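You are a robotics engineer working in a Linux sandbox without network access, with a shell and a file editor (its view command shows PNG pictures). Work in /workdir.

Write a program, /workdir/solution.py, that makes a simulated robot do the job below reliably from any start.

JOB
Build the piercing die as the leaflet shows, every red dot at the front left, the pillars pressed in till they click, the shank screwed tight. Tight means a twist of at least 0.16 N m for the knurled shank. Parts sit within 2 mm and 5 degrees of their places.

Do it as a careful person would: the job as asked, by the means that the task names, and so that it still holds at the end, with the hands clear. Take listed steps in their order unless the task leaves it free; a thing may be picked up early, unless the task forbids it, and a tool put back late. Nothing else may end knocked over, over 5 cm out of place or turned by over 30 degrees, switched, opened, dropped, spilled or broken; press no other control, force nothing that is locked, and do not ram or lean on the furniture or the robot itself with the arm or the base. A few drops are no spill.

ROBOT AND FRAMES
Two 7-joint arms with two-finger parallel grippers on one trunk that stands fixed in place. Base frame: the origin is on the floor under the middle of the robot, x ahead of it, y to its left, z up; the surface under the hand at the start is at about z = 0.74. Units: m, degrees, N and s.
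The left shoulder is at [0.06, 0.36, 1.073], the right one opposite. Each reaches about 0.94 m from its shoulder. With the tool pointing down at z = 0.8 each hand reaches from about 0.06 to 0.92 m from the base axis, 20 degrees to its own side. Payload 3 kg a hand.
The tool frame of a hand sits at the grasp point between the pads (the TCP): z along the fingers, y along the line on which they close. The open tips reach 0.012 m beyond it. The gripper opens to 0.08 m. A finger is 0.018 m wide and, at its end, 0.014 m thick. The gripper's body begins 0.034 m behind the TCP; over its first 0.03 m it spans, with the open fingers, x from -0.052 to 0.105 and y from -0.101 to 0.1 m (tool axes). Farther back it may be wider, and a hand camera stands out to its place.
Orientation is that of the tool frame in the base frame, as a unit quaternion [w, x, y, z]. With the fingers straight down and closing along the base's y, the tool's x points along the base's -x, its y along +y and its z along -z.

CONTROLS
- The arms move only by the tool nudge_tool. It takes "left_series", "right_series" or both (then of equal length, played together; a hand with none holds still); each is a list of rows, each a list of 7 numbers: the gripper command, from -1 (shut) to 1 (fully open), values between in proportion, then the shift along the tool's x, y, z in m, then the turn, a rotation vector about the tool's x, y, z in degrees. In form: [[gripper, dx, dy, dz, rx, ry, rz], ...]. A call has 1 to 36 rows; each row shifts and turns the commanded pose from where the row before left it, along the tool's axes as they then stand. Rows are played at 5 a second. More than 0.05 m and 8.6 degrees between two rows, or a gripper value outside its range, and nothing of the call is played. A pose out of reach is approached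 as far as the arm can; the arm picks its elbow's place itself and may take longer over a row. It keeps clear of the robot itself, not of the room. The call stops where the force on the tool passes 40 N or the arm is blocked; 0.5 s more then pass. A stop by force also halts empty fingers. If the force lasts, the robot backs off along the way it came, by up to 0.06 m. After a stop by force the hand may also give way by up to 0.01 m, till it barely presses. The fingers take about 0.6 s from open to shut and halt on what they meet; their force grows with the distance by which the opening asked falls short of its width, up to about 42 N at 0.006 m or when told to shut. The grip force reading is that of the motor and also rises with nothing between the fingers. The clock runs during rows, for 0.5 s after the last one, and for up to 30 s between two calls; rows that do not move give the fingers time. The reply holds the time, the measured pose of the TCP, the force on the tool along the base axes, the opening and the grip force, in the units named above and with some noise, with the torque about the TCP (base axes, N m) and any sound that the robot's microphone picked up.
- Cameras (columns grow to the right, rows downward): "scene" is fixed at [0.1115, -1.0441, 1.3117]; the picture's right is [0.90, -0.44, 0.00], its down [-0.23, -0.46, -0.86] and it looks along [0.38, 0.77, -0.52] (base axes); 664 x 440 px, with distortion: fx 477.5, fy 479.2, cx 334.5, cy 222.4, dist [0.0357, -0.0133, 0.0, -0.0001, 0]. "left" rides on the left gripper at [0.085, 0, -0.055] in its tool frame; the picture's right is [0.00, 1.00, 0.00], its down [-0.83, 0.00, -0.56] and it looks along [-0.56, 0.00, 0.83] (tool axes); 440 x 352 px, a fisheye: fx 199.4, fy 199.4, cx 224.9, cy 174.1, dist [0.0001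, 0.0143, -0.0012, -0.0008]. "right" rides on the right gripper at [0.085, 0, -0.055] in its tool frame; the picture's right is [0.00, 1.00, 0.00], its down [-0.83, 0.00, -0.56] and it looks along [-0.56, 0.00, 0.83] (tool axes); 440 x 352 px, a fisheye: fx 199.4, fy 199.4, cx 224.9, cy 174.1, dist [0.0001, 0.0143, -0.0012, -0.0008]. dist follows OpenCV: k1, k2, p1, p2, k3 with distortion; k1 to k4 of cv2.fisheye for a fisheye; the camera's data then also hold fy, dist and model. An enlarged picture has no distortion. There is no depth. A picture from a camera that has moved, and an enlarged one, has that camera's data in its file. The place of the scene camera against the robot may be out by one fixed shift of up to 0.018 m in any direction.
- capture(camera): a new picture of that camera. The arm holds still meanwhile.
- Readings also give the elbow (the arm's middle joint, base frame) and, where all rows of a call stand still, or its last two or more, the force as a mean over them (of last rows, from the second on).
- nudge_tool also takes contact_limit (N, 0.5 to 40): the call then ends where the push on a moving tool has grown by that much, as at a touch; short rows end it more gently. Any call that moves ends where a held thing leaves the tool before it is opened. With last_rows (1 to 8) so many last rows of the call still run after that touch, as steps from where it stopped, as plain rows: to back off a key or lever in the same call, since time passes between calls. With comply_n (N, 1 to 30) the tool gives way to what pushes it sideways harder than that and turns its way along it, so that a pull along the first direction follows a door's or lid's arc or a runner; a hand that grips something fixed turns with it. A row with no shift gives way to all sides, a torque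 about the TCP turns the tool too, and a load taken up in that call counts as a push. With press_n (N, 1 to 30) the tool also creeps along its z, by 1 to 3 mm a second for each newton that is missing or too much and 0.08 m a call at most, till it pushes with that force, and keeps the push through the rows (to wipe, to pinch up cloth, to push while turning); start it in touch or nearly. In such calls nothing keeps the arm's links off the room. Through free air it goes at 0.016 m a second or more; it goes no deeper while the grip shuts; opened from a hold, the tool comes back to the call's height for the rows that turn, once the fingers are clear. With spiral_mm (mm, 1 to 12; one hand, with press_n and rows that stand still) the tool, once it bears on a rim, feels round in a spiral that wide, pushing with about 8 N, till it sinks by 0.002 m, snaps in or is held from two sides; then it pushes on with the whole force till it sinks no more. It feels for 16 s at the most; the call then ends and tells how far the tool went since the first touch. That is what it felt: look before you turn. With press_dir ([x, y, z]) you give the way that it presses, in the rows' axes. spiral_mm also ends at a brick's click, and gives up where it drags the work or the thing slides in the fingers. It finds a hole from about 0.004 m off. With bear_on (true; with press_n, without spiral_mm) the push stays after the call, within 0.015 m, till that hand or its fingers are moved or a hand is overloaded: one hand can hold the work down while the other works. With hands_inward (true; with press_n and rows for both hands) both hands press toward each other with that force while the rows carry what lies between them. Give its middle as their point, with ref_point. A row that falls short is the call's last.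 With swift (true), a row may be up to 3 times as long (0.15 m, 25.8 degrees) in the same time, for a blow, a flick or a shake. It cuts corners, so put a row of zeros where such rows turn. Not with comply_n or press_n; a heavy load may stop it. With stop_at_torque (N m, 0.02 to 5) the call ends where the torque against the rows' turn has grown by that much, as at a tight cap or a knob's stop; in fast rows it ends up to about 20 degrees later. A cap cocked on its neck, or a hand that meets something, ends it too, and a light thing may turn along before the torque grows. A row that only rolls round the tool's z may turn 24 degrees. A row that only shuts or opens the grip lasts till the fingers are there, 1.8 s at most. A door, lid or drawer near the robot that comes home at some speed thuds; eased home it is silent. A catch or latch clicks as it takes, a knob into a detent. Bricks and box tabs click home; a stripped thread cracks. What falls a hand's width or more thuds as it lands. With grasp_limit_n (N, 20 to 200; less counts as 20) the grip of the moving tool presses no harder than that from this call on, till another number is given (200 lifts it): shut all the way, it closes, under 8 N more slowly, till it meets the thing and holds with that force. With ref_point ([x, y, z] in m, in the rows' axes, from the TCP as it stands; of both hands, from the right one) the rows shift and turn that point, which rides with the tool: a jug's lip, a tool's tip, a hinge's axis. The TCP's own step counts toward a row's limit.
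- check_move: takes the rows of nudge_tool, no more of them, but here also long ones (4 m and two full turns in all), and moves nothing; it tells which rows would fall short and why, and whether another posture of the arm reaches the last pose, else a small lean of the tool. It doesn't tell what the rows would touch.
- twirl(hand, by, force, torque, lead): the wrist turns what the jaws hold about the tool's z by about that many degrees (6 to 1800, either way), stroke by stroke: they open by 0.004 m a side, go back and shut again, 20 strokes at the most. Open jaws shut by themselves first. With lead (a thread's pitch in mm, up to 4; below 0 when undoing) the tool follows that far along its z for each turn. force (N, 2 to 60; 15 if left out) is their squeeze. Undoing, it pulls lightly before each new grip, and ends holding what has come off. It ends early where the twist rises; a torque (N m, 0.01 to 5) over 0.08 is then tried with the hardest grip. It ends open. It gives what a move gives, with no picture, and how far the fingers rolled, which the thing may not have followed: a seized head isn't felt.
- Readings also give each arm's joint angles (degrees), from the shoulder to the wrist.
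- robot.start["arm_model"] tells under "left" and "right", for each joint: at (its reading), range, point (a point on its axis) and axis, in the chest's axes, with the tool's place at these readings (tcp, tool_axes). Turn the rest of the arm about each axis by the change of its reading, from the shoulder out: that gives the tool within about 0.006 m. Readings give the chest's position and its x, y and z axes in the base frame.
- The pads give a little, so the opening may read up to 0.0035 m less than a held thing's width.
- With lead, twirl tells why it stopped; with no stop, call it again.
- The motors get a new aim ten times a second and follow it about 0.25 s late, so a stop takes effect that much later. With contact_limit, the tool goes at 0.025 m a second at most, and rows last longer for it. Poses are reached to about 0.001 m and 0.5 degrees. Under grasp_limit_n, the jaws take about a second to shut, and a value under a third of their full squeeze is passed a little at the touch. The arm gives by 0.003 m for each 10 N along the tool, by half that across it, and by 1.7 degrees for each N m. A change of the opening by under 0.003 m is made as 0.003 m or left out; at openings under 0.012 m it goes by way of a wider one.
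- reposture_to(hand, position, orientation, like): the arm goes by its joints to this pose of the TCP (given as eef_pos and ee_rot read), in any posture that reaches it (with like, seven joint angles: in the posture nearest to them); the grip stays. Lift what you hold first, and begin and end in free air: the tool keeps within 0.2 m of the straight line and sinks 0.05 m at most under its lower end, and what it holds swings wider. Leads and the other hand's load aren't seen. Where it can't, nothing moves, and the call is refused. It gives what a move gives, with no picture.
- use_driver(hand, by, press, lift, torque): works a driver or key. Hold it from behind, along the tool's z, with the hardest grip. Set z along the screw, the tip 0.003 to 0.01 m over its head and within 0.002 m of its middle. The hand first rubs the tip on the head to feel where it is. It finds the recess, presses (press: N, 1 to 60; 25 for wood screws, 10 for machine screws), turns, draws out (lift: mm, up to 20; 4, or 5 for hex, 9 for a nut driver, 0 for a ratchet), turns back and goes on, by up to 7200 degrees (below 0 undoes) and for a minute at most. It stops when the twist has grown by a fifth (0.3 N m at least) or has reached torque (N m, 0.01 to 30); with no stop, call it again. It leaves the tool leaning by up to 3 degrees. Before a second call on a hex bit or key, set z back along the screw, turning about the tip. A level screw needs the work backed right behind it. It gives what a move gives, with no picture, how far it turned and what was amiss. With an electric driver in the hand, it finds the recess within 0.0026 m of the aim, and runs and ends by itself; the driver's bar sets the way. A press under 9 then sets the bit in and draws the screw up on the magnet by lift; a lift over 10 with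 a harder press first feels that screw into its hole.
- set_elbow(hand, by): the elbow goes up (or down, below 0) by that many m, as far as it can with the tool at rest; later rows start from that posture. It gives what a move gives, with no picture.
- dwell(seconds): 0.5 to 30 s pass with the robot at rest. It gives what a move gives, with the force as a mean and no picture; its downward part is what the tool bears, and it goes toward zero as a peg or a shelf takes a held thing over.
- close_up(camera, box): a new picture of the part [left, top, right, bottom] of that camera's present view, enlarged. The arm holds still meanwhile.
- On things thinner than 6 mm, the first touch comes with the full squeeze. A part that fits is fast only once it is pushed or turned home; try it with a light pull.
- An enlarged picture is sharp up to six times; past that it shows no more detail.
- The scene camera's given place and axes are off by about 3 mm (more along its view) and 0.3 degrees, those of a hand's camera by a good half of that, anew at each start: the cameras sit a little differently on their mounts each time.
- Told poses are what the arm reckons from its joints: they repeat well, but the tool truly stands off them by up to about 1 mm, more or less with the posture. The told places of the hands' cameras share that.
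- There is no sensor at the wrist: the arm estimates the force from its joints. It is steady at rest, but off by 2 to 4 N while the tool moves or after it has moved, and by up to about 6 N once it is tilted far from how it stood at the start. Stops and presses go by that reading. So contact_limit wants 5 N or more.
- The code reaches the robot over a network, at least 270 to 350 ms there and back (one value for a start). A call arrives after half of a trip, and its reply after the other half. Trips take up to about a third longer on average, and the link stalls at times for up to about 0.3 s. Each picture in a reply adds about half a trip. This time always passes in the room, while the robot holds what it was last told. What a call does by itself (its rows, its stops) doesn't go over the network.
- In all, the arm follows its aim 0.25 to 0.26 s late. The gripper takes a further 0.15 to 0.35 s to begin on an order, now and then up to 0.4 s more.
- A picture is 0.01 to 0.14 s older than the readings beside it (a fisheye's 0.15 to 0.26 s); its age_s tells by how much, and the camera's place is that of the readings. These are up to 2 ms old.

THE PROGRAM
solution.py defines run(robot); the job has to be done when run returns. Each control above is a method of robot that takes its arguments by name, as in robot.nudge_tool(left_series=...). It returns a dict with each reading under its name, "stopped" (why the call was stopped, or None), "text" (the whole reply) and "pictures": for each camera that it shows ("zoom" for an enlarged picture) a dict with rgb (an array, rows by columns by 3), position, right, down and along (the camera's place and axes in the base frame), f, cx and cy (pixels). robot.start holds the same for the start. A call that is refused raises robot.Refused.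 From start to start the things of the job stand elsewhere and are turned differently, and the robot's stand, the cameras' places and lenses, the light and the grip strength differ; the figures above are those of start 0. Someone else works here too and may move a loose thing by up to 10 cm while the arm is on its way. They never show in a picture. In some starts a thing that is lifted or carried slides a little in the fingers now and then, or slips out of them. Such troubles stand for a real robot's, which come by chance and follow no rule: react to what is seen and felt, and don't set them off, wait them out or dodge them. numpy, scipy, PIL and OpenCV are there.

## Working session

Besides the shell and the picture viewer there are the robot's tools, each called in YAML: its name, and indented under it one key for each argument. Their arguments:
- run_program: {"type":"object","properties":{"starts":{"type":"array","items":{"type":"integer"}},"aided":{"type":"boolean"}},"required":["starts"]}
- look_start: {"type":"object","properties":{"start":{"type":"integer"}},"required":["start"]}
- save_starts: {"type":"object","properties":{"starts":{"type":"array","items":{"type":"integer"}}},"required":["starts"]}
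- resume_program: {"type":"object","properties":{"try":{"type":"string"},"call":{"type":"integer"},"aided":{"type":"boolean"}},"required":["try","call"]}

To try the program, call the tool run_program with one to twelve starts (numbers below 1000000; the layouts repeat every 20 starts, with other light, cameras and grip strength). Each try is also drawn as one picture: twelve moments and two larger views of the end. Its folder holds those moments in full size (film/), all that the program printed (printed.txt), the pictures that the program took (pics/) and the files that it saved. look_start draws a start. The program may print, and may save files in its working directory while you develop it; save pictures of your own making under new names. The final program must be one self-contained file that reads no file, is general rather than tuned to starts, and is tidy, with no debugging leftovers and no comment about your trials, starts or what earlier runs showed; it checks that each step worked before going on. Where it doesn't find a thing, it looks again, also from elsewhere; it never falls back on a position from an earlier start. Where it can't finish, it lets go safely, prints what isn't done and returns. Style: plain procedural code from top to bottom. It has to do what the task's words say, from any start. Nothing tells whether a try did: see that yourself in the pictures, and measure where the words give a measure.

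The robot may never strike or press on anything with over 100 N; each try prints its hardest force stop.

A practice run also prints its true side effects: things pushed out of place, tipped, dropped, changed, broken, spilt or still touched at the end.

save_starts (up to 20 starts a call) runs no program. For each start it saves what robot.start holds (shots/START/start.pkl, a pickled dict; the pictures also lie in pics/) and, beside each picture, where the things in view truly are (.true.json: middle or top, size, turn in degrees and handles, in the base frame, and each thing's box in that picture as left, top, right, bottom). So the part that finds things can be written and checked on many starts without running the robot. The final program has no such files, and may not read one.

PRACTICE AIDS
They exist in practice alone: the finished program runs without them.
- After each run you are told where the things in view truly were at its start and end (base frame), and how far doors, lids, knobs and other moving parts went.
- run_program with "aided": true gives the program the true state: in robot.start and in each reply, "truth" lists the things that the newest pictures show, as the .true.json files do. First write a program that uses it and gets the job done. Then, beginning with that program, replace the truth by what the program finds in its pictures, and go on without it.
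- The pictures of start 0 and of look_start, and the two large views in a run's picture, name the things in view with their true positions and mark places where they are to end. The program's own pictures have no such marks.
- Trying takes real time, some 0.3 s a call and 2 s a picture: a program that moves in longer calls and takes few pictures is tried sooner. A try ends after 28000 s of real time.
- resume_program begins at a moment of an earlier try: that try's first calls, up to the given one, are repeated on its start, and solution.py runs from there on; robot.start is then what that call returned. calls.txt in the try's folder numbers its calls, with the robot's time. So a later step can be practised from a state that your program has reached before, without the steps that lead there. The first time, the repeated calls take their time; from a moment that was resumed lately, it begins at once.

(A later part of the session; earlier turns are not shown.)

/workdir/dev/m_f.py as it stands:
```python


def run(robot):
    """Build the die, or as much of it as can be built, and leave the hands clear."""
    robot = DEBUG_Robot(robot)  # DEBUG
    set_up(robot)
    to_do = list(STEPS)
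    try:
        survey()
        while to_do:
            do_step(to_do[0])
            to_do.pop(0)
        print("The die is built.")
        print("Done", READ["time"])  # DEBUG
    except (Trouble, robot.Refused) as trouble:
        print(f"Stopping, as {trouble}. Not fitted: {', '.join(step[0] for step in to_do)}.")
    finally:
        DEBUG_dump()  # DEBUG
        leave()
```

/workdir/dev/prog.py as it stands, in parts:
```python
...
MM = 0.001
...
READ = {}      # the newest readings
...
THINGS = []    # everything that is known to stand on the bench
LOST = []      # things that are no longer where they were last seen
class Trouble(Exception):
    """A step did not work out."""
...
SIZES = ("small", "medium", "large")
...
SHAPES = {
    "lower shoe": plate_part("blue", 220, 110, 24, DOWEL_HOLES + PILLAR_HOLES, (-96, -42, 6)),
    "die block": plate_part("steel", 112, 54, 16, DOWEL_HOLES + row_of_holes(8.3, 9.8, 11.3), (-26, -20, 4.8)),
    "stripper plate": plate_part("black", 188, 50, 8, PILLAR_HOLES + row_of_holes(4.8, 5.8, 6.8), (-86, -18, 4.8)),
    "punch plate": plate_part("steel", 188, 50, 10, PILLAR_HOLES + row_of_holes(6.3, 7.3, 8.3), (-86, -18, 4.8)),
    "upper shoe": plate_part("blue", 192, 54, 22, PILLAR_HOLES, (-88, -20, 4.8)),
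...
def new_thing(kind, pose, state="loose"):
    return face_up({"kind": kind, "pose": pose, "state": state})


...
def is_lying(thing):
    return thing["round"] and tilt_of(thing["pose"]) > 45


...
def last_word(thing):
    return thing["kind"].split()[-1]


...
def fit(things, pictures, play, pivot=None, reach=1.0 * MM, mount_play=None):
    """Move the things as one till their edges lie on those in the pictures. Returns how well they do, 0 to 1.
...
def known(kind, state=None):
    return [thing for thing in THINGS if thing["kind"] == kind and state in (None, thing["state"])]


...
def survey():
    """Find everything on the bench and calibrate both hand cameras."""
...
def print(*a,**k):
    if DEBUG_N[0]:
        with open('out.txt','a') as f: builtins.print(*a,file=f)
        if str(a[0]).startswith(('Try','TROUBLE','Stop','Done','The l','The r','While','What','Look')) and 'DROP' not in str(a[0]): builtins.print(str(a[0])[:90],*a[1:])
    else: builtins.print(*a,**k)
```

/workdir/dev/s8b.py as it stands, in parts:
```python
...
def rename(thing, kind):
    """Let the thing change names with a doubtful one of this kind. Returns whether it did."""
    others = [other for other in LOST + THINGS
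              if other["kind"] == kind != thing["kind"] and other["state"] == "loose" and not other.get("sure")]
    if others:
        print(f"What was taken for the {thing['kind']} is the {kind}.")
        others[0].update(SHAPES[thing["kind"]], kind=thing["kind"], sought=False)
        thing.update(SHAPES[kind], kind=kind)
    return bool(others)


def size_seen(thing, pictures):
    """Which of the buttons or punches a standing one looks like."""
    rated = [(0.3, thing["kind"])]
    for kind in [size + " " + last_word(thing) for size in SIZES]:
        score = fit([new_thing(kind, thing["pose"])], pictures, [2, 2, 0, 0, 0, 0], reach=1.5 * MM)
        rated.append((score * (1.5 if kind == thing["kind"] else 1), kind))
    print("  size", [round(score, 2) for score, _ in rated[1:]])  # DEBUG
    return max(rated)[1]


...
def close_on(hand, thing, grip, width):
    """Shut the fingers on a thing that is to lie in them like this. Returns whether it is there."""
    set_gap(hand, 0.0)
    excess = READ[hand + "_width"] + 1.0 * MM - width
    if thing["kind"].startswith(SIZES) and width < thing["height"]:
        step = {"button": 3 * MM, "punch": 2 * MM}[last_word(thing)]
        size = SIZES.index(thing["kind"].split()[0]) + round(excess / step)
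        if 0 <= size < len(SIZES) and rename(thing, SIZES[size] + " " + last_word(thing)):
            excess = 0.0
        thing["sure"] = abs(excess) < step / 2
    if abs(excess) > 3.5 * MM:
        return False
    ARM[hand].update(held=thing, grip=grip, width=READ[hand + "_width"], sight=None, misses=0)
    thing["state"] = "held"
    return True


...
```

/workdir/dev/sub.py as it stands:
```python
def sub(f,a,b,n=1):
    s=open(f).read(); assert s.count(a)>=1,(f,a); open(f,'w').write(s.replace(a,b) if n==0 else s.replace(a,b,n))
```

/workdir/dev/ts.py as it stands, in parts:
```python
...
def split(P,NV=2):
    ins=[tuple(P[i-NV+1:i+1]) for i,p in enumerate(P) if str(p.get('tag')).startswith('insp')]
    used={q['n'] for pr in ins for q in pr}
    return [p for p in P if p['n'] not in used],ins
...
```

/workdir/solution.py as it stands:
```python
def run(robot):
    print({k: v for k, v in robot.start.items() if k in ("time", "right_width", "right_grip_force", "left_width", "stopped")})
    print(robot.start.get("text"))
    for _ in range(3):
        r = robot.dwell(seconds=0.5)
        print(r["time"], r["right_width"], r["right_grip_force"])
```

resume_program:
  try: "043_start701"
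  call: 555

```text
start 701: the program ran to its end; ended at 1060 s after 3 calls; force stops 1, the hardest at 40 N; side effects: pd punch small is still touched; picture: runs/046_start701/film.png
truly, at the start (base frame, m): dowel middle [0.615, 0.063, 0.775], turned -90.0 degrees; stop collar middle [0.7, -0.014, 0.755], turned -149.0 degrees; pillar spring middle [0.703, -0.68, 0.756], turned 122.0 degrees; dowel middle [0.615, 0.017, 0.775], turned -90.0 degrees; stop collar middle [0.612, 0.343, 0.755], turned 58.0 degrees; pillar spring middle [0.792, -0.473, 0.756], turned 80.0 degrees; small die button middle [0.473, -0.171, 0.753], turned 93.0 degrees; small punch middle [0.681, -0.062, 0.768], turned -172.0 degrees; medium die button middle [0.37, -0.497, 0.753], turned 87.0 degrees; medium punch middle [0.676, -0.155, 0.768], turned -177.0 degrees; large die button middle [0.45, -0.215, 0.753], turned -49.0 degrees; large punch middle [0.367, -0.446, 0.768], turned 114.0 degrees; die block middle [0.546, 0.039, 0.748], turned 93.0 degrees; stripper plate middle [0.415, -0.034, 0.744], turned -98.0 degrees; punch plate middle [0.425, -0.463, 0.745], turned -92.0 degrees; upper die shoe middle [0.51, -0.425, 0.756], turned -98.0 degrees
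truly, at the end (base frame, m): dowel middle [0.586, -0.236, 0.766], turned -16.0 degrees; stop collar middle [0.575, -0.113, 0.779], turned -162.0 degrees; pillar spring middle [0.575, -0.114, 0.818], turned -178.0 degrees; dowel middle [0.56, -0.146, 0.766], turned -90.0 degrees; stop collar middle [0.575, -0.266, 0.779], turned 13.0 degrees; pillar spring middle [0.574, -0.266, 0.818], turned 65.0 degrees; small die button middle [0.575, -0.166, 0.777], turned 78.0 degrees; small punch middle [0.681, -0.062, 0.768], turned -172.0 degrees; medium punch middle [0.676, -0.155, 0.768], turned -177.0 degrees; large die button middle [0.575, -0.215, 0.777], turned 26.0 degrees; large punch middle [0.367, -0.446, 0.768], turned 114.0 degrees; die block middle [0.575, -0.19, 0.772], turned -90.0 degrees; stripper plate middle [0.575, -0.19, 0.798], turned -90.0 degrees; punch plate middle [0.575, -0.19, 0.839], turned -90.0 degrees; upper die shoe middle [0.51, -0.425, 0.756], turned -98.0 degrees; guide pillar middle [0.575, -0.266, 0.811], turned -120.0 degrees
{'stopped': None, 'time': 1055.3, 'left_width': 0.039, 'right_width': 0.016, 'right_grip_force': 37.4}
time: 1055.3
left_eef_pos: [0.3603, 0.5996, 1.0995]
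left_ee_rot: [-0.002, 0.0, 1.0, -0.001]
left_force: [-0.3, 2.2, 1.5]
left_mean force: [-0.24, 2.27, 1.48]
left_torque: [-0.28, -0.1, 0.11]
left_width: 0.039
left_grip_force: 0.0
left_joint angles: [-62.1, -32.4, 20.8, 143.9, 11.8, 67.3, -48.9]
left_elbow: [0.037, 0.2541, 1.3811]
right_eef_pos: [0.681, -0.0621, 0.7892]
right_ee_rot: [0.001, 0.001, 1.0, 0.0]
right_force: [-0.1, 0.6, 1.7]
right_mean force: [-0.15, 0.66, 1.68]
right_torque: [-0.02, 0.01, 0.03]
right_width: 0.016
right_grip_force: 37.4
right_joint angles: [27.9, 46.5, -2.6, 92.4, 2.8, 41.2, 24.1]
right_elbow: [0.314, -0.2291, 1.231]
right joints allow a turn about the tool's z of: [120.0, -260.0]
chest position: [0.0001, -0.0, 1.0729]
chest axes: [[1.0, 0.0, 0.0], [0.0, 1.0, 0.0], [0.0, 0.0, 1.0]]
stops so far: 1, the hardest at 40 N
1056.7 0.016 36.7
1058.0 0.016 36.8
1059.4 0.016 37.2
```

```bash
cd /workdir; sed -n 1,87p dev/s3.py; cp final_043.py solution.py
```

```text
# ---------------------------------------------------------------- the arms

CAMERA = shift(0.085, 0, -0.055) @ turn("y", -34.2) @ turn("z", 90)    # a hand camera in its tool's frame

SHORT = "it fell short"


def note(reply):
    READ.update({key: value for key, value in reply.items() if key != "pictures"})
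    return reply


def measured(hand):
    w, x, y, z = READ[hand + "_ee_rot"]
    pose = shift(*(ARM[hand]["bias"] + READ[hand + "_eef_pos"]))
    pose[:3, :3] = Rotation.from_quat([x, y, z, w]).as_matrix()
    return pose


def joints_of(hand):
    return np.array(READ[hand + "_joint angles"], float)


def force_on(hand):
    return np.array(READ[hand + "_force"], float)


def set_up(robot):
    global ROBOT
    ROBOT = robot
    note(robot.start)
    THINGS.clear()
    LOST.clear()
    for hand in SIDE:
        model = robot.start["arm_model"][hand]
        chest = shift(*READ["chest position"])
        chest[:3, :3] = np.array(READ["chest axes"]).T
        tool = shift(*model["tcp"])
        tool[:3, :3] = Rotation.from_matrix(np.array(model["tool_axes"]).T).as_matrix()
        axes = np.array(model["axis"]) @ chest[:3, :3].T
        lens = robot.start["pictures"][hand]
        aim = camera_pose(lens) @ inv(CAMERA)
        ARM[hand] = {"aim": aim, "bias": aim[:3, 3] - READ[hand + "_eef_pos"], "gap": READ[hand + "_width"],
                     "held": None, "heard": "", "failed": [], "mount": np.eye(4), "lens": lens,
                     "at": np.array(model["at"]), "range": np.array(model["range"]), "tool": chest @ tool,
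                     "points": apply(chest, model["point"]),
                     "axes": axes / norm(axes, axis=1, keepdims=True)}


def between(a, b, share):
    pose = a @ twist(np.r_[0, 0, 0, np.radians(rotation_between(a, b)) * share])
    pose[:3, 3] = a[:3, 3] + share * (b[:3, 3] - a[:3, 3])
    return pose


def rows_along(start, poses, gap, step=0.04, spin=8.0):
    """The rows that lead from start through the poses."""
    rows = []
    for goal in poses:
        count = int(np.ceil(max(norm(goal[:3, 3] - start[:3, 3]) / step,
                                norm(rotation_between(start, goal)) / spin, 1)))
        before = start
        for i in range(count):
            pose = between(start, goal, (i + 1) / count)
            rows.append([float(np.clip(gap / 0.04 - 1, -1, 1))] + apply(inv(before), pose[:3, 3]).tolist()
                        + rotation_between(before, pose).tolist())
            before = pose
        start = goal
    return rows


def take_in(hand, reply, trust):
    """Bring what is known of the hand and its load up to date, with this trust in the measured pose."""
    arm = ARM[hand]
    note(reply)
    arm["heard"] += str(reply.get("heard", "")) + " "
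    arm["aim"] = between(arm["aim"], measured(hand), 1 if reply["stopped"] else trust)
    thing = arm["held"]
    if thing:
        thing["pose"] = measured(hand) @ arm["grip"]
        if "left the tool" in (reply["stopped"] or "") or READ[hand + "_width"] < arm["width"] - 4 * MM:
            arm["held"] = None
            lose(thing)
            raise Trouble(f"the {thing['kind']} slipped out of the {hand} hand")
    return reply["stopped"]
```

```bash
cd /workdir; python3 - <<'E'
import glob,re,collections,numpy as np
W=collections.defaultdict(list);S=[]
for f in sorted(glob.glob('runs/0[2-4]*/out.txt')):
    kind=None;first=False
    for l in open(f):
        m=re.match(r'take (\w+ (?:punch|button))',l)
        if l.startswith('take'): kind=m and m.group(1);first=True;tl=l
        if kind and l.startswith('  size'):
            S.append((f,kind,eval(l[7:])))
        if kind and first and l.startswith('  hold'):
            W[kind].append(float(l.split()[-1]));first=False
for k,v in sorted(W.items()):
    print(k,len(v),sorted(collections.Counter(np.round(np.array(v)*1000,1).tolist()).items()))
print(len(S))
R=[]
for f,k,s in S:
    i=['small','medium','large'].index(k.split()[0]); s=list(s); s[i]/=1.5
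    o=sorted(s); R.append((o[-1]/max(o[-2],0.01),o[-1],int(np.argmax(s))==i,k,f,np.round(s,2).tolist()))
R.sort()
for r in R[:40]: print(r)
print([r for r in R if not r[2]])
print(np.percentile([r[0] for r in R],[1,5,10,25,50]))
print(np.percentile([r[1] for r in R],[1,5,10,25,50]))
E
grep -n '"sure"' dev/s*.py; grep -n "def lose" -A22 dev/s*.py
```

```text
dev/s8b.py:10:              if other["kind"] == kind != thing["kind"] and other["state"] == "loose" and not other.get("sure")]
dev/s8b.py:42:    thing["sure"] = True
dev/s8b.py:50:    if thing["kind"].startswith(SIZES) and not (is_lying(thing) or thing.get("sure")):
dev/s8b.py:104:        thing["sure"] = abs(excess) < step / 2
dev/s5.py:15:def lose(thing):
dev/s5.py-16-    THINGS[:] = [other for other in THINGS if other is not thing]
dev/s5.py-17-    thing["state"] = "loose"
dev/s5.py-18-    LOST.append(thing)
dev/s5.py-19-
dev/s5.py-20-
dev/s5.py-21-def regain(thing):
dev/s5.py-22-    LOST[:] = [other for other in LOST if other is not thing]
dev/s5.py-23-    THINGS.append(thing)
dev/s5.py-24-
dev/s5.py-25-
dev/s5.py-26-def missing():
dev/s5.py-27-    """The kinds of the things that are not found yet, once for each thing."""
dev/s5.py-28-    return [kind for kind in SHAPES for _ in range(1 + (kind in TWICE) - len(known(kind)))]
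dev/s5.py-29-
dev/s5.py-30-
dev/s5.py-31-def grain(image):
dev/s5.py-32-    """For each pixel the strength of its edge, from 0 to 1, with twice the edge's angle as its phase."""
dev/s5.py-33-    dx, dy = cv2.Sobel(image, -1, 1, 0, scale=1 / 8), cv2.Sobel(image, -1, 0, 1, scale=1 / 8)
dev/s5.py-34-    doubled = np.dstack([(dx * dx - dy * dy).sum(2), 2 * (dx * dy).sum(2)])
dev/s5.py-35-    return doubled / (norm(doubled, axis=2, keepdims=True) + 36)
dev/s5.py-36-
dev/s5.py-37-Traceback (most recent call last):
  File "<stdin>", line 9, in <module>
  File "<string>", line 1
    [0.09 0.18 1.03]
     ^^^^^^^^^
SyntaxError: invalid syntax. Perhaps you forgot a comma?
```

```bash
cd /workdir; python3 - <<'E'
import glob,re,collections,numpy as np
W=collections.defaultdict(list);S=[]
for f in sorted(glob.glob('runs/0[2-4]*/out.txt')):
    kind=None;first=False
    for l in open(f):
        m=re.match(r'take (\w+ (?:punch|button))',l)
        if l.startswith('take'): kind=m and m.group(1);first=True;tl=l
        if kind and l.startswith('  size') and ',' in l:
            S.append((f,kind,eval(l[7:])))
        if kind and first and l.startswith('  hold'):
            try: W[kind].append(float(l.split()[-1]))
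            except: pass
            first=False
for k,v in sorted(W.items()):
    print(k,len(v),sorted(collections.Counter(np.round(np.array(v)*1000,1).tolist()).items()))
print(len(S))
R=[]
for f,k,s in S:
    i=['small','medium','large'].index(k.split()[0]); s=list(s); s[i]/=1.5
    o=sorted(s); R.append((round(o[-1]/max(o[-2],0.01),2),round(o[-1],2),int(np.argmax(s))==i,k,f,np.round(s,2).tolist()))
R.sort()
for r in R[:25]: print(r)
print([r for r in R if not r[2]])
print(np.percentile([r[0] for r in R],[1,5,10,25,50]))
print(np.percentile([r[1] for r in R],[1,5,10,25,50]))
E
```

```text
large button 78 [(18.4, 1), (18.6, 8), (18.7, 1), (18.8, 3), (18.9, 11), (19.0, 10), (19.1, 5), (19.2, 11), (19.3, 3), (19.4, 11), (19.5, 3), (19.6, 2), (19.7, 1), (19.8, 2), (19.9, 1), (20.0, 1), (20.1, 1), (25.5, 1), (25.6, 2)]
large punch 54 [(12.8, 2), (12.9, 5), (13.0, 1), (13.2, 1), (18.7, 1), (18.8, 7), (18.9, 12), (19.0, 10), (19.1, 3), (19.2, 1), (19.3, 2), (19.4, 4), (19.5, 1), (19.6, 3), (19.8, 1)]
medium button 58 [(15.6, 1), (15.7, 1), (15.8, 3), (15.9, 4), (16.0, 8), (16.1, 4), (16.2, 9), (16.3, 7), (16.4, 8), (16.5, 3), (16.6, 2), (16.7, 5), (16.8, 3)]
medium punch 56 [(10.4, 1), (10.5, 2), (10.6, 7), (11.0, 1), (16.5, 1), (16.6, 2), (16.7, 11), (16.8, 8), (16.9, 1), (17.0, 4), (17.1, 1), (17.2, 2), (17.3, 5), (17.4, 4), (17.5, 5), (17.9, 1)]
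small button 67 [(12.5, 2), (12.8, 3), (12.9, 7), (13.0, 4), (13.1, 9), (13.2, 8), (13.3, 11), (13.4, 2), (13.5, 2), (13.6, 5), (13.9, 4), (14.0, 5), (15.8, 2), (25.5, 1), (25.8, 1), (25.9, 1)]
small punch 52 [(8.3, 1), (8.4, 1), (8.6, 3), (8.7, 2), (10.6, 1), (14.4, 2), (14.5, 1), (14.6, 4), (14.7, 1), (14.8, 7), (14.9, 5), (15.0, 7), (15.1, 4), (15.2, 4), (15.3, 1), (15.4, 1), (15.5, 4), (15.6, 2), (15.9, 1)]
436
(0.0, 0.0, True, 'small button', 'runs/044_start701/out.txt', [0.0, 0.0, 0.0])
(1.02, 0.17, True, 'medium button', 'runs/027_start311/out.txt', [0.15, 0.17, 0.17])
(1.03, 0.11, True, 'large punch', 'runs/035_start403/out.txt', [0.05, 0.11, 0.11])
(1.03, 0.11, True, 'small button', 'runs/027_start317/out.txt', [0.11, 0.11, 0.09])
(1.11, 0.1, True, 'large punch', 'runs/030_start403/out.txt', [0.09, 0.09, 0.1])
(1.22, 0.15, True, 'medium button', 'runs/036_start514/out.txt', [0.12, 0.15, 0.12])
(1.3, 0.13, False, 'medium button', 'runs/036_start516/out.txt', [0.13, 0.1, 0.1])
(1.31, 0.34, True, 'medium button', 'runs/028_start415/out.txt', [0.26, 0.34, 0.21])
(1.33, 0.11, True, 'large punch', 'runs/031_start403/out.txt', [0.08, 0.06, 0.11])
(1.39, 0.33, True, 'medium button', 'runs/028_start401/out.txt', [0.24, 0.33, 0.14])
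(1.43, 0.41, True, 'medium button', 'runs/028_start401/out.txt', [0.29, 0.41, 0.15])
(1.43, 0.51, True, 'large button', 'runs/036_start508/out.txt', [0.36, 0.31, 0.51])
(1.46, 0.38, True, 'medium button', 'runs/028_start415/out.txt', [0.26, 0.38, 0.13])
(1.47, 0.44, True, 'medium button', 'runs/027_start311/out.txt', [0.3, 0.44, 0.18])
(1.49, 0.51, True, 'large button', 'runs/044_start707/out.txt', [0.34, 0.26, 0.51])
(1.49, 0.52, True, 'large button', 'runs/027_start319/out.txt', [0.35, 0.29, 0.52])
(1.52, 0.38, True, 'medium button', 'runs/042_start639/out.txt', [0.25, 0.38, 0.14])
(1.52, 0.44, True, 'large button', 'runs/042_start622/out.txt', [0.29, 0.21, 0.44])
(1.52, 0.49, True, 'large button', 'runs/027_start319/out.txt', [0.32, 0.27, 0.49])
(1.52, 0.53, True, 'large button', 'runs/036_start508/out.txt', [0.35, 0.28, 0.53])
(1.53, 0.46, True, 'medium button', 'runs/044_start707/out.txt', [0.3, 0.46, 0.18])
(1.55, 0.48, True, 'medium button', 'runs/036_start508/out.txt', [0.31, 0.48, 0.21])
(1.59, 0.46, True, 'medium button', 'runs/036_start514/out.txt', [0.29, 0.46, 0.18])
(1.6, 0.56, True, 'large button', 'runs/041_start617/out.txt', [0.35, 0.25, 0.56])
(1.61, 0.55, True, 'large button', 'runs/027_start317/out.txt', [0.34, 0.28, 0.55])
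[(1.3, 0.13, False, 'medium button', 'runs/036_start516/out.txt', [0.13, 0.1, 0.1]), (2.0, 0.16, False, 'small button', 'runs/027_start319/out.txt', [0.08, 0.16, 0.08])]
[1.1485 1.58   1.815  2.2675 2.93  ]
[0.117  0.3875 0.43   0.51   0.59  ]
```

```bash
cd /workdir/dev; grep -n "def new_thing" -A8 s*.py; python3 - <<'E'
from sub import sub
sub('s8b.py','''    """Let the thing change names with a doubtful one of this kind. Returns whether it did."""
    others = [other for other in LOST + THINGS
              if other["kind"] == kind != thing["kind"] and other["state"] == "loose" and not other.get("sure")]
    if others:
        print(f"What was taken for the {thing['kind']} is the {kind}.")
        others[0].update(SHAPES[thing["kind"]], kind=thing["kind"], sought=False)
''','''    """Let the thing change names with the most doubtful loose one of this kind. Returns whether it did."""
    others = [other for other in LOST + THINGS if other["kind"] == kind != thing["kind"] and other["state"] == "loose"]
    if others:
        print(f"What was taken for the {thing['kind']} is the {kind}.")
        other = min(others, key=lambda other: other["sure"])
        other.update(SHAPES[thing["kind"]], kind=thing["kind"], sought=False, sure=False)
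''')
sub('s8b.py','''    rated = [(0.3, thing["kind"])]
    for kind in [size + " " + last_word(thing) for size in SIZES]:
        score = fit([new_thing(kind, thing["pose"])], pictures, [2, 2, 0, 0, 0, 0], reach=1.5 * MM)
        rated.append((score * (1.5 if kind == thing["kind"] else 1), kind))
    print("  size", [round(score, 2) for score, _ in rated[1:]])  # DEBUG
    return max(rated)[1]
''','''    rated = [(fit([new_thing(kind, thing["pose"])], pictures, [2, 2, 0, 0, 0, 0], reach=1.5 * MM), kind)
             for kind in [size + " " + last_word(thing) for size in SIZES]]
    print("  size", [round(score, 2) for score, _ in rated])  # DEBUG
    _, (rival, _), (score, kind) = sorted(rated)
    thing["sure"] = score > max(0.3, 1.3 * rival)
    return kind if thing["sure"] else thing["kind"]
''')
sub('s8b.py','''    if thing["kind"].startswith(SIZES) and not (is_lying(thing) or thing.get("sure")):
        if rename(thing, size_seen(thing, pictures)):
            raise Trouble("the parts were mixed up")
''','''    if thing["kind"].startswith(SIZES) and not is_lying(thing) and rename(thing, size_seen(thing, pictures)):
        raise Trouble("the parts were mixed up")
''')
sub('s8b.py','''    excess = READ[hand + "_width"] + 1.0 * MM - width
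    if thing["kind"].startswith(SIZES) and width < thing["height"]:
''','''    excess = READ[hand + "_width"] + 0.85 * MM - width
    if thing["kind"].startswith(SIZES) and width < thing["height"] and not thing["sure"]:
''')
sub('s8b.py','''            excess = 0.0
        thing["sure"] = abs(excess) < step / 2
''','''            excess = 0.0
''')
sub('s5.py','''    thing["state"] = "loose"
    LOST.append(thing)''','''    thing.update(state="loose", sure=False)
    LOST.append(thing)''')
E
grep -n "def face_up" -A12 s*.py; grep -n "def face_down" -A22 s*.py; cat mix.py; cat build.sh final.sh
```

```text
s2.py:102:def new_thing(kind, pose, state="loose"):
s2.py-103-    return face_up({"kind": kind, "pose": pose, "state": state})
s2.py-104-
s2.py-105-
s2.py-106-def face_up(thing):
s2.py-107-    return {**thing, **SHAPES[thing["kind"]], "overturned": False, "edgewise": False}
s2.py-108-
s2.py-109-
s2.py-110-def face_down(plate):
s2.py:106:def face_up(thing):
s2.py-107-    return {**thing, **SHAPES[thing["kind"]], "overturned": False, "edgewise": False}
s2.py-108-
s2.py-109-
s2.py-110-def face_down(plate):
s2.py-111-    return {**face_up(plate), **plate["under"], "overturned": True}
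s2.py-112-
s2.py-113-
s2.py-114-def on_edge(plate):
s2.py-115-    """The plate as it stands on a long edge, with its top toward -y."""
s2.py-116-    plate = face_up(plate)
s2.py-117-    thickness, half = plate["solids"][:, 3].max(), plate["width"] / 2
s2.py-118-    pose = shift(0, thickness / 2, half) @ turn("x", 90)
s2.py:110:def face_down(plate):
s2.py-111-    return {**face_up(plate), **plate["under"], "overturned": True}
s2.py-112-
s2.py-113-
s2.py-114-def on_edge(plate):
s2.py-115-    """The plate as it stands on a long edge, with its top toward -y."""
s2.py-116-    plate = face_up(plate)
s2.py-117-    thickness, half = plate["solids"][:, 3].max(), plate["width"] / 2
s2.py-118-    pose = shift(0, thickness / 2, half) @ turn("x", 90)
s2.py-119-    edges = np.vstack([plate["edges"], outline(2 * plate["radius"] / MM, 2 * half / MM, 0)])
s2.py-120-    solids = [[0, (thickness - low - high) / 2, half - (b or a), half + (b or a), a, (high - low) / 2]
s2.py-121-              for _, _, low, high, a, b in plate["solids"]]
s2.py-122-    return {**plate, "overturned": True, "edgewise": True, "height": 2 * half, "width": thickness,
s2.py-123-            "holes": [], "bores": [], "solids": np.array(solids),
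s2.py-124-            "edges": np.c_[apply(pose, edges[:, :3]), edges[:, 3:] @ pose[:3, :3].T]}
s2.py-125-
s2.py-126-
s2.py-127-def standing(x, y, yaw=0.0, z=TABLE):
s2.py-128-    return shift(x, y, z) @ turn("z", yaw)
s2.py-129-
s2.py-130-
s2.py-131-def lying(kind, x, y, yaw, z=TABLE):
s2.py-132-    """The pose of a round part that lies on its side with its middle over x, y and its top toward yaw."""
from tl import *
# mix.py cols scale RUN idx RUN idx ...
ims=[]
for run,idx in zip(sys.argv[3::2],sys.argv[4::2]):
    L=pickle.load(open(f'/workdir/runs/{run}/log.pkl','rb'))
    for i in eval(idx):
        p=L[i]; p['rgb']=np.ascontiguousarray(cv2.imdecode(p['jpg'],1)[...,::-1]); ims.append(marked(p,float(sys.argv[2])))
tile(ims,int(sys.argv[1]))
#!/bin/bash
# usage: build.sh [main-file]  -> dev/prog.py (importable) and /workdir/solution.py when a main is given
cd /workdir/dev
cat $(ls s[0-9]*.py | grep -v '^s9' | sort) dbg.py > prog.py
if [ -n "$1" ]; then cat prog.py "$@" > /workdir/solution.py; fi
#!/bin/bash
# stripped final build -> /workdir/solution.py
cd /workdir/dev
python3 - <<'P'
import glob,re
s="\n\n".join(open(f).read().strip("\n")+"\n" for f in sorted(f for f in glob.glob('s[0-9]*.py'))+['m_f.py'])
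s="\n".join(l for l in s.split("\n") if not l.endswith("# DEBUG"))
s=re.sub(r"\n{4,}","\n\n\n",s)
assert "DEBUG" not in s
open('/workdir/solution.py','w').write(s)
P
python3 -m pyflakes /workdir/solution.py 2>/dev/null; python3 -c "import ast;ast.parse(open('/workdir/solution.py').read())"; wc /workdir/solution.py
```

```bash
cd /workdir/dev; python3 - <<'E'
from sub import sub
sub('s2.py','''"pose": pose, "state": state})''','''"pose": pose, "state": state, "sure": False})''')
s=open('m_f.py').read()
s=s.replace('''        survey()
''','''        survey()
        for family in ("button", "punch"):
            things = [known(size + " " + family)[0] for size in SIZES]
            for thing, size in zip(things, SIZES[1:] + SIZES[:1]):
                thing.update(SHAPES[size + " " + family], kind=size + " " + family, sure=True)
''')
open('m_x.py','w').write(s)
E
./build.sh m_x.py; python3 -m pyflakes /workdir/solution.py | head; grep -n 'THINGS.append\|{"kind"' s*.py
```

```text
s2.py:103:    return face_up({"kind": kind, "pose": pose, "state": state, "sure": False})
s5.py:23:    THINGS.append(thing)
s5.py:267:            THINGS.append(table[row][column])
s5.py:289:        THINGS.append(new_thing("leaflet", standing(*best[1]) @ turn("y", 30), "fixed"))
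python3.13: No module named pyflakes
```

run_program:
  starts: [701,702,709,713]

```text
start 701: the program ran to its end; ended at 2113 s after 985 calls; force stops 0; side effects: none; picture: runs/047_start701/film.png
truly, at the start (base frame, m): dowel middle [0.615, 0.063, 0.775], turned -90.0 degrees; stop collar middle [0.7, -0.014, 0.755], turned -149.0 degrees; pillar spring middle [0.703, -0.68, 0.756], turned 122.0 degrees; dowel middle [0.615, 0.017, 0.775], turned -90.0 degrees; stop collar middle [0.612, 0.343, 0.755], turned 58.0 degrees; pillar spring middle [0.792, -0.473, 0.756], turned 80.0 degrees; small die button middle [0.473, -0.171, 0.753], turned 93.0 degrees; small punch middle [0.681, -0.062, 0.768], turned -172.0 degrees; medium die button middle [0.37, -0.497, 0.753], turned 87.0 degrees; medium punch middle [0.676, -0.155, 0.768], turned -177.0 degrees; large die button middle [0.45, -0.215, 0.753], turned -49.0 degrees; large punch middle [0.367, -0.446, 0.768], turned 114.0 degrees; die block middle [0.546, 0.039, 0.748], turned 93.0 degrees; stripper plate middle [0.415, -0.034, 0.744], turned -98.0 degrees; punch plate middle [0.425, -0.463, 0.745], turned -92.0 degrees; upper die shoe middle [0.51, -0.425, 0.756], turned -98.0 degrees
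truly, at the end (base frame, m): dowel middle [0.585, -0.235, 0.766], turned -16.0 degrees; stop collar middle [0.575, -0.114, 0.779], turned -149.0 degrees; pillar spring middle [0.574, -0.114, 0.818], turned -177.0 degrees; dowel middle [0.56, -0.145, 0.766], turned -90.0 degrees; stop collar middle [0.574, -0.265, 0.779], turned 12.0 degrees; pillar spring middle [0.573, -0.265, 0.818], turned 64.0 degrees; small die button middle [0.575, -0.165, 0.777], turned 76.0 degrees; small punch middle [0.575, -0.166, 0.825], turned -127.0 degrees; medium punch middle [0.574, -0.189, 0.825], turned 107.0 degrees; large die button middle [0.574, -0.214, 0.777], turned 25.0 degrees; large punch middle [0.574, -0.215, 0.825], turned -142.0 degrees; die block middle [0.574, -0.189, 0.772], turned -90.0 degrees; stripper plate middle [0.574, -0.189, 0.798], turned -90.0 degrees; punch plate middle [0.575, -0.19, 0.839], turned -90.0 degrees; upper die shoe middle [0.574, -0.189, 0.86], turned -90.0 degrees; guide pillar middle [0.574, -0.265, 0.811], turned -120.0 degrees
What was taken for the small button is the large button.
Trying again, as the parts were mixed up.
What was taken for the small button is the medium button.
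Trying again, as the parts were mixed up.
Trying again, as the medium punch has been moved.
What was taken for the medium punch is the small punch.
Trying again, as the parts were mixed up.
Trying again, as the small punch is not where it was.
Trying again, as the stripper plate is not where it was.
What was taken for the medium punch is the large punch.
Trying again, as the parts were mixed up.
Done 2102.0

start 702: the program ran to its end; ended at 1459 s after 590 calls; force stops 0; side effects: none; picture: runs/047_start702/film.png
truly, at the start (base frame, m): dowel middle [0.615, 0.063, 0.775], turned -90.0 degrees; stop collar middle [0.499, -0.028, 0.755], turned 47.0 degrees; pillar spring middle [0.485, -0.665, 0.756], turned -176.0 degrees; dowel middle [0.615, 0.017, 0.775], turned -90.0 degrees; stop collar middle [0.555, -0.026, 0.755], turned 80.0 degrees; pillar spring middle [0.748, -0.453, 0.756], turned -142.0 degrees; small die button middle [0.722, -0.195, 0.753], turned 33.0 degrees; small punch middle [0.432, -0.23, 0.768], turned 118.0 degrees; medium die button middle [0.384, -0.177, 0.753], turned -134.0 degrees; medium punch middle [0.476, -0.25, 0.768], turned -76.0 degrees; large die button middle [0.427, 0.037, 0.753], turned 87.0 degrees; large punch middle [0.68, -0.247, 0.768], turned -153.0 degrees; die block middle [0.733, 0.096, 0.748], turned 151.0 degrees; stripper plate middle [0.518, 0.313, 0.744], turned 85.0 degrees; punch plate middle [0.402, -0.492, 0.745], turned -63.0 degrees; upper die shoe middle [0.528, -0.434, 0.756], turned -83.0 degrees
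truly, at the end (base frame, m): dowel middle [0.589, -0.236, 0.766], turned -15.0 degrees; stop collar middle [0.499, -0.028, 0.755], turned 47.0 degrees; pillar spring middle [0.485, -0.665, 0.756], turned -176.0 degrees; dowel middle [0.565, -0.146, 0.766], turned -96.0 degrees; stop collar middle [0.555, -0.026, 0.755], turned 80.0 degrees; pillar spring middle [0.748, -0.453, 0.756], turned -142.0 degrees; small die button middle [0.487, 0.11, 0.753], turned 62.0 degrees; small punch middle [0.432, -0.23, 0.768], turned 118.0 degrees; medium die button middle [0.384, -0.177, 0.753], turned -134.0 degrees; medium punch middle [0.476, -0.25, 0.768], turned -76.0 degrees; large die button middle [0.427, 0.037, 0.753], turned 87.0 degrees; large punch middle [0.68, -0.247, 0.768], turned -153.0 degrees; die block middle [0.58, -0.19, 0.772], turned -91.0 degrees; stripper plate middle [0.518, 0.313, 0.744], turned 85.0 degrees; punch plate middle [0.402, -0.492, 0.745], turned -63.0 degrees; upper die shoe middle [0.528, -0.434, 0.756], turned -83.0 degrees
What was taken for the small button is the large button.
Trying again, as the parts were mixed up.
What was taken for the small button is the medium button.
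Trying again, as the parts were mixed up.
Trying again, as the small punch has been moved.
Trying again, as the die does not show clearly.
Trying again, as the die does not show clearly.
Trying again, as the die does not show clearly.
Trying again, as the die does not show clearly.
Stopping, as the small button could not be brought to its place. Not fitted: small button,

start 709: the program ran to its end; ended at 1665 s after 765 calls; force stops 0; side effects: none; picture: runs/047_start709/film.png
truly, at the start (base frame, m): dowel middle [0.515, 0.013, 0.775], turned -90.0 degrees; stop collar middle [0.637, 0.189, 0.755], turned 39.0 degrees; pillar spring middle [0.51, -0.743, 0.756], turned 174.0 degrees; dowel middle [0.515, -0.033, 0.775], turned -90.0 degrees; stop collar middle [0.366, -0.208, 0.755], turned 99.0 degrees; pillar spring middle [0.328, -0.683, 0.756], turned 107.0 degrees; small die button middle [0.364, -0.076, 0.753], turned 168.0 degrees; small punch middle [0.564, -0.226, 0.768], turned 59.0 degrees; medium die button middle [0.294, -0.261, 0.753], turned 31.0 degrees; medium punch middle [0.59, -0.455, 0.768], turned -39.0 degrees; large die button middle [0.56, -0.377, 0.753], turned -73.0 degrees; large punch middle [0.371, -0.322, 0.768], turned 75.0 degrees; die block middle [0.333, 0.03, 0.748], turned 110.0 degrees; stripper plate middle [0.357, 0.247, 0.744], turned 103.0 degrees; punch plate middle [0.313, -0.495, 0.745], turned -101.0 degrees; upper die shoe middle [0.407, -0.484, 0.756], turned -92.0 degrees
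truly, at the end (base frame, m): dowel middle [0.486, -0.286, 0.766], turned -15.0 degrees; stop collar middle [0.475, -0.164, 0.779], turned 11.0 degrees; pillar spring middle [0.475, -0.164, 0.818], turned -108.0 degrees; dowel middle [0.46, -0.196, 0.766], turned -105.0 degrees; stop collar middle [0.475, -0.316, 0.779], turned 70.0 degrees; pillar spring middle [0.475, -0.317, 0.818], turned 152.0 degrees; small die button middle [0.474, -0.216, 0.777], turned 138.0 degrees; small punch middle [0.475, -0.216, 0.825], turned -76.0 degrees; medium die button middle [0.475, -0.239, 0.777], turned 106.0 degrees; medium punch middle [0.475, -0.24, 0.825], turned 66.0 degrees; large die button middle [0.475, -0.265, 0.777], turned 106.0 degrees; large punch middle [0.475, -0.265, 0.825], turned 0.0 degrees; die block middle [0.475, -0.24, 0.772], turned -90.0 degrees; stripper plate middle [0.475, -0.24, 0.798], turned -90.0 degrees; punch plate middle [0.475, -0.24, 0.839], turned -90.0 degrees; upper die shoe middle [0.475, -0.24, 0.86], turned -90.0 degrees
What was taken for the small button is the large button.
Trying again, as the parts were mixed up.
What was taken for the small button is the medium button.
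Trying again, as the parts were mixed up.
What was taken for the small punch is the large punch.
Trying again, as the parts were mixed up.
What was taken for the small punch is the medium punch.
Trying again, as the parts were mixed up.
Done 1656.7

start 713: the program ran to its end; ended at 1711 s after 830 calls; force stops 0; side effects: none; picture: runs/047_start713/film.png
truly, at the start (base frame, m): dowel middle [0.565, -0.037, 0.775], turned -90.0 degrees; stop collar middle [0.654, 0.105, 0.755], turned -12.0 degrees; pillar spring middle [0.655, -0.518, 0.756], turned -122.0 degrees; dowel middle [0.565, -0.083, 0.775], turned -90.0 degrees; stop collar middle [0.493, 0.132, 0.755], turned -146.0 degrees; pillar spring middle [0.31, -0.418, 0.756], turned 91.0 degrees; small die button middle [0.428, -0.312, 0.753], turned -47.0 degrees; small punch middle [0.536, -0.749, 0.768], turned -132.0 degrees; medium die button middle [0.412, -0.391, 0.753], turned 40.0 degrees; medium punch middle [0.645, -0.368, 0.768], turned 141.0 degrees; large die button middle [0.655, -0.031, 0.753], turned 17.0 degrees; large punch middle [0.395, -0.754, 0.768], turned -53.0 degrees; die block middle [0.37, 0.165, 0.748], turned 158.0 degrees; stripper plate middle [0.412, -0.05, 0.744], turned 100.0 degrees; punch plate middle [0.363, -0.561, 0.745], turned -97.0 degrees; upper die shoe middle [0.483, -0.547, 0.756], turned -83.0 degrees
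truly, at the end (base frame, m): stop collar middle [0.526, -0.366, 0.779], turned -57.0 degrees; pillar spring middle [0.525, -0.215, 0.818], turned -91.0 degrees; stop collar middle [0.525, -0.214, 0.779], turned -177.0 degrees; pillar spring middle [0.525, -0.366, 0.818], turned 105.0 degrees; small punch middle [0.525, -0.266, 0.825], turned -44.0 degrees; medium punch middle [0.526, -0.29, 0.825], turned -159.0 degrees; large die button middle [0.525, -0.315, 0.777], turned 92.0 degrees; large punch middle [0.526, -0.315, 0.825], turned 81.0 degrees; die block middle [0.525, -0.29, 0.772], turned -90.0 degrees; stripper plate middle [0.525, -0.29, 0.798], turned -90.0 degrees; punch plate middle [0.526, -0.29, 0.839], turned -90.0 degrees; upper die shoe middle [0.525, -0.29, 0.86], turned -89.0 degrees; guide pillar middle [0.525, -0.214, 0.811], turned -120.0 degrees; guide pillar middle [0.526, -0.366, 0.811], turned -121.0 degrees; knurled shank middle [0.525, -0.29, 0.892], turned -41.0 degrees
Trying again, as the die block is not where it was.
Trying again, as the die block slipped out of the right hand.
Trying again, as the die block slipped out of the right hand.
What was taken for the small button is the large button.
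What was taken for the small button is the medium button.
Trying again, as the parts were mixed up.
Trying again, as the stripper plate slipped out of the right hand.
What was taken for the small punch is the large punch.
Trying again, as the parts were mixed up.
What was taken for the small punch is the medium punch.
Trying again, as the parts were mixed up.
Done 1703.0
```

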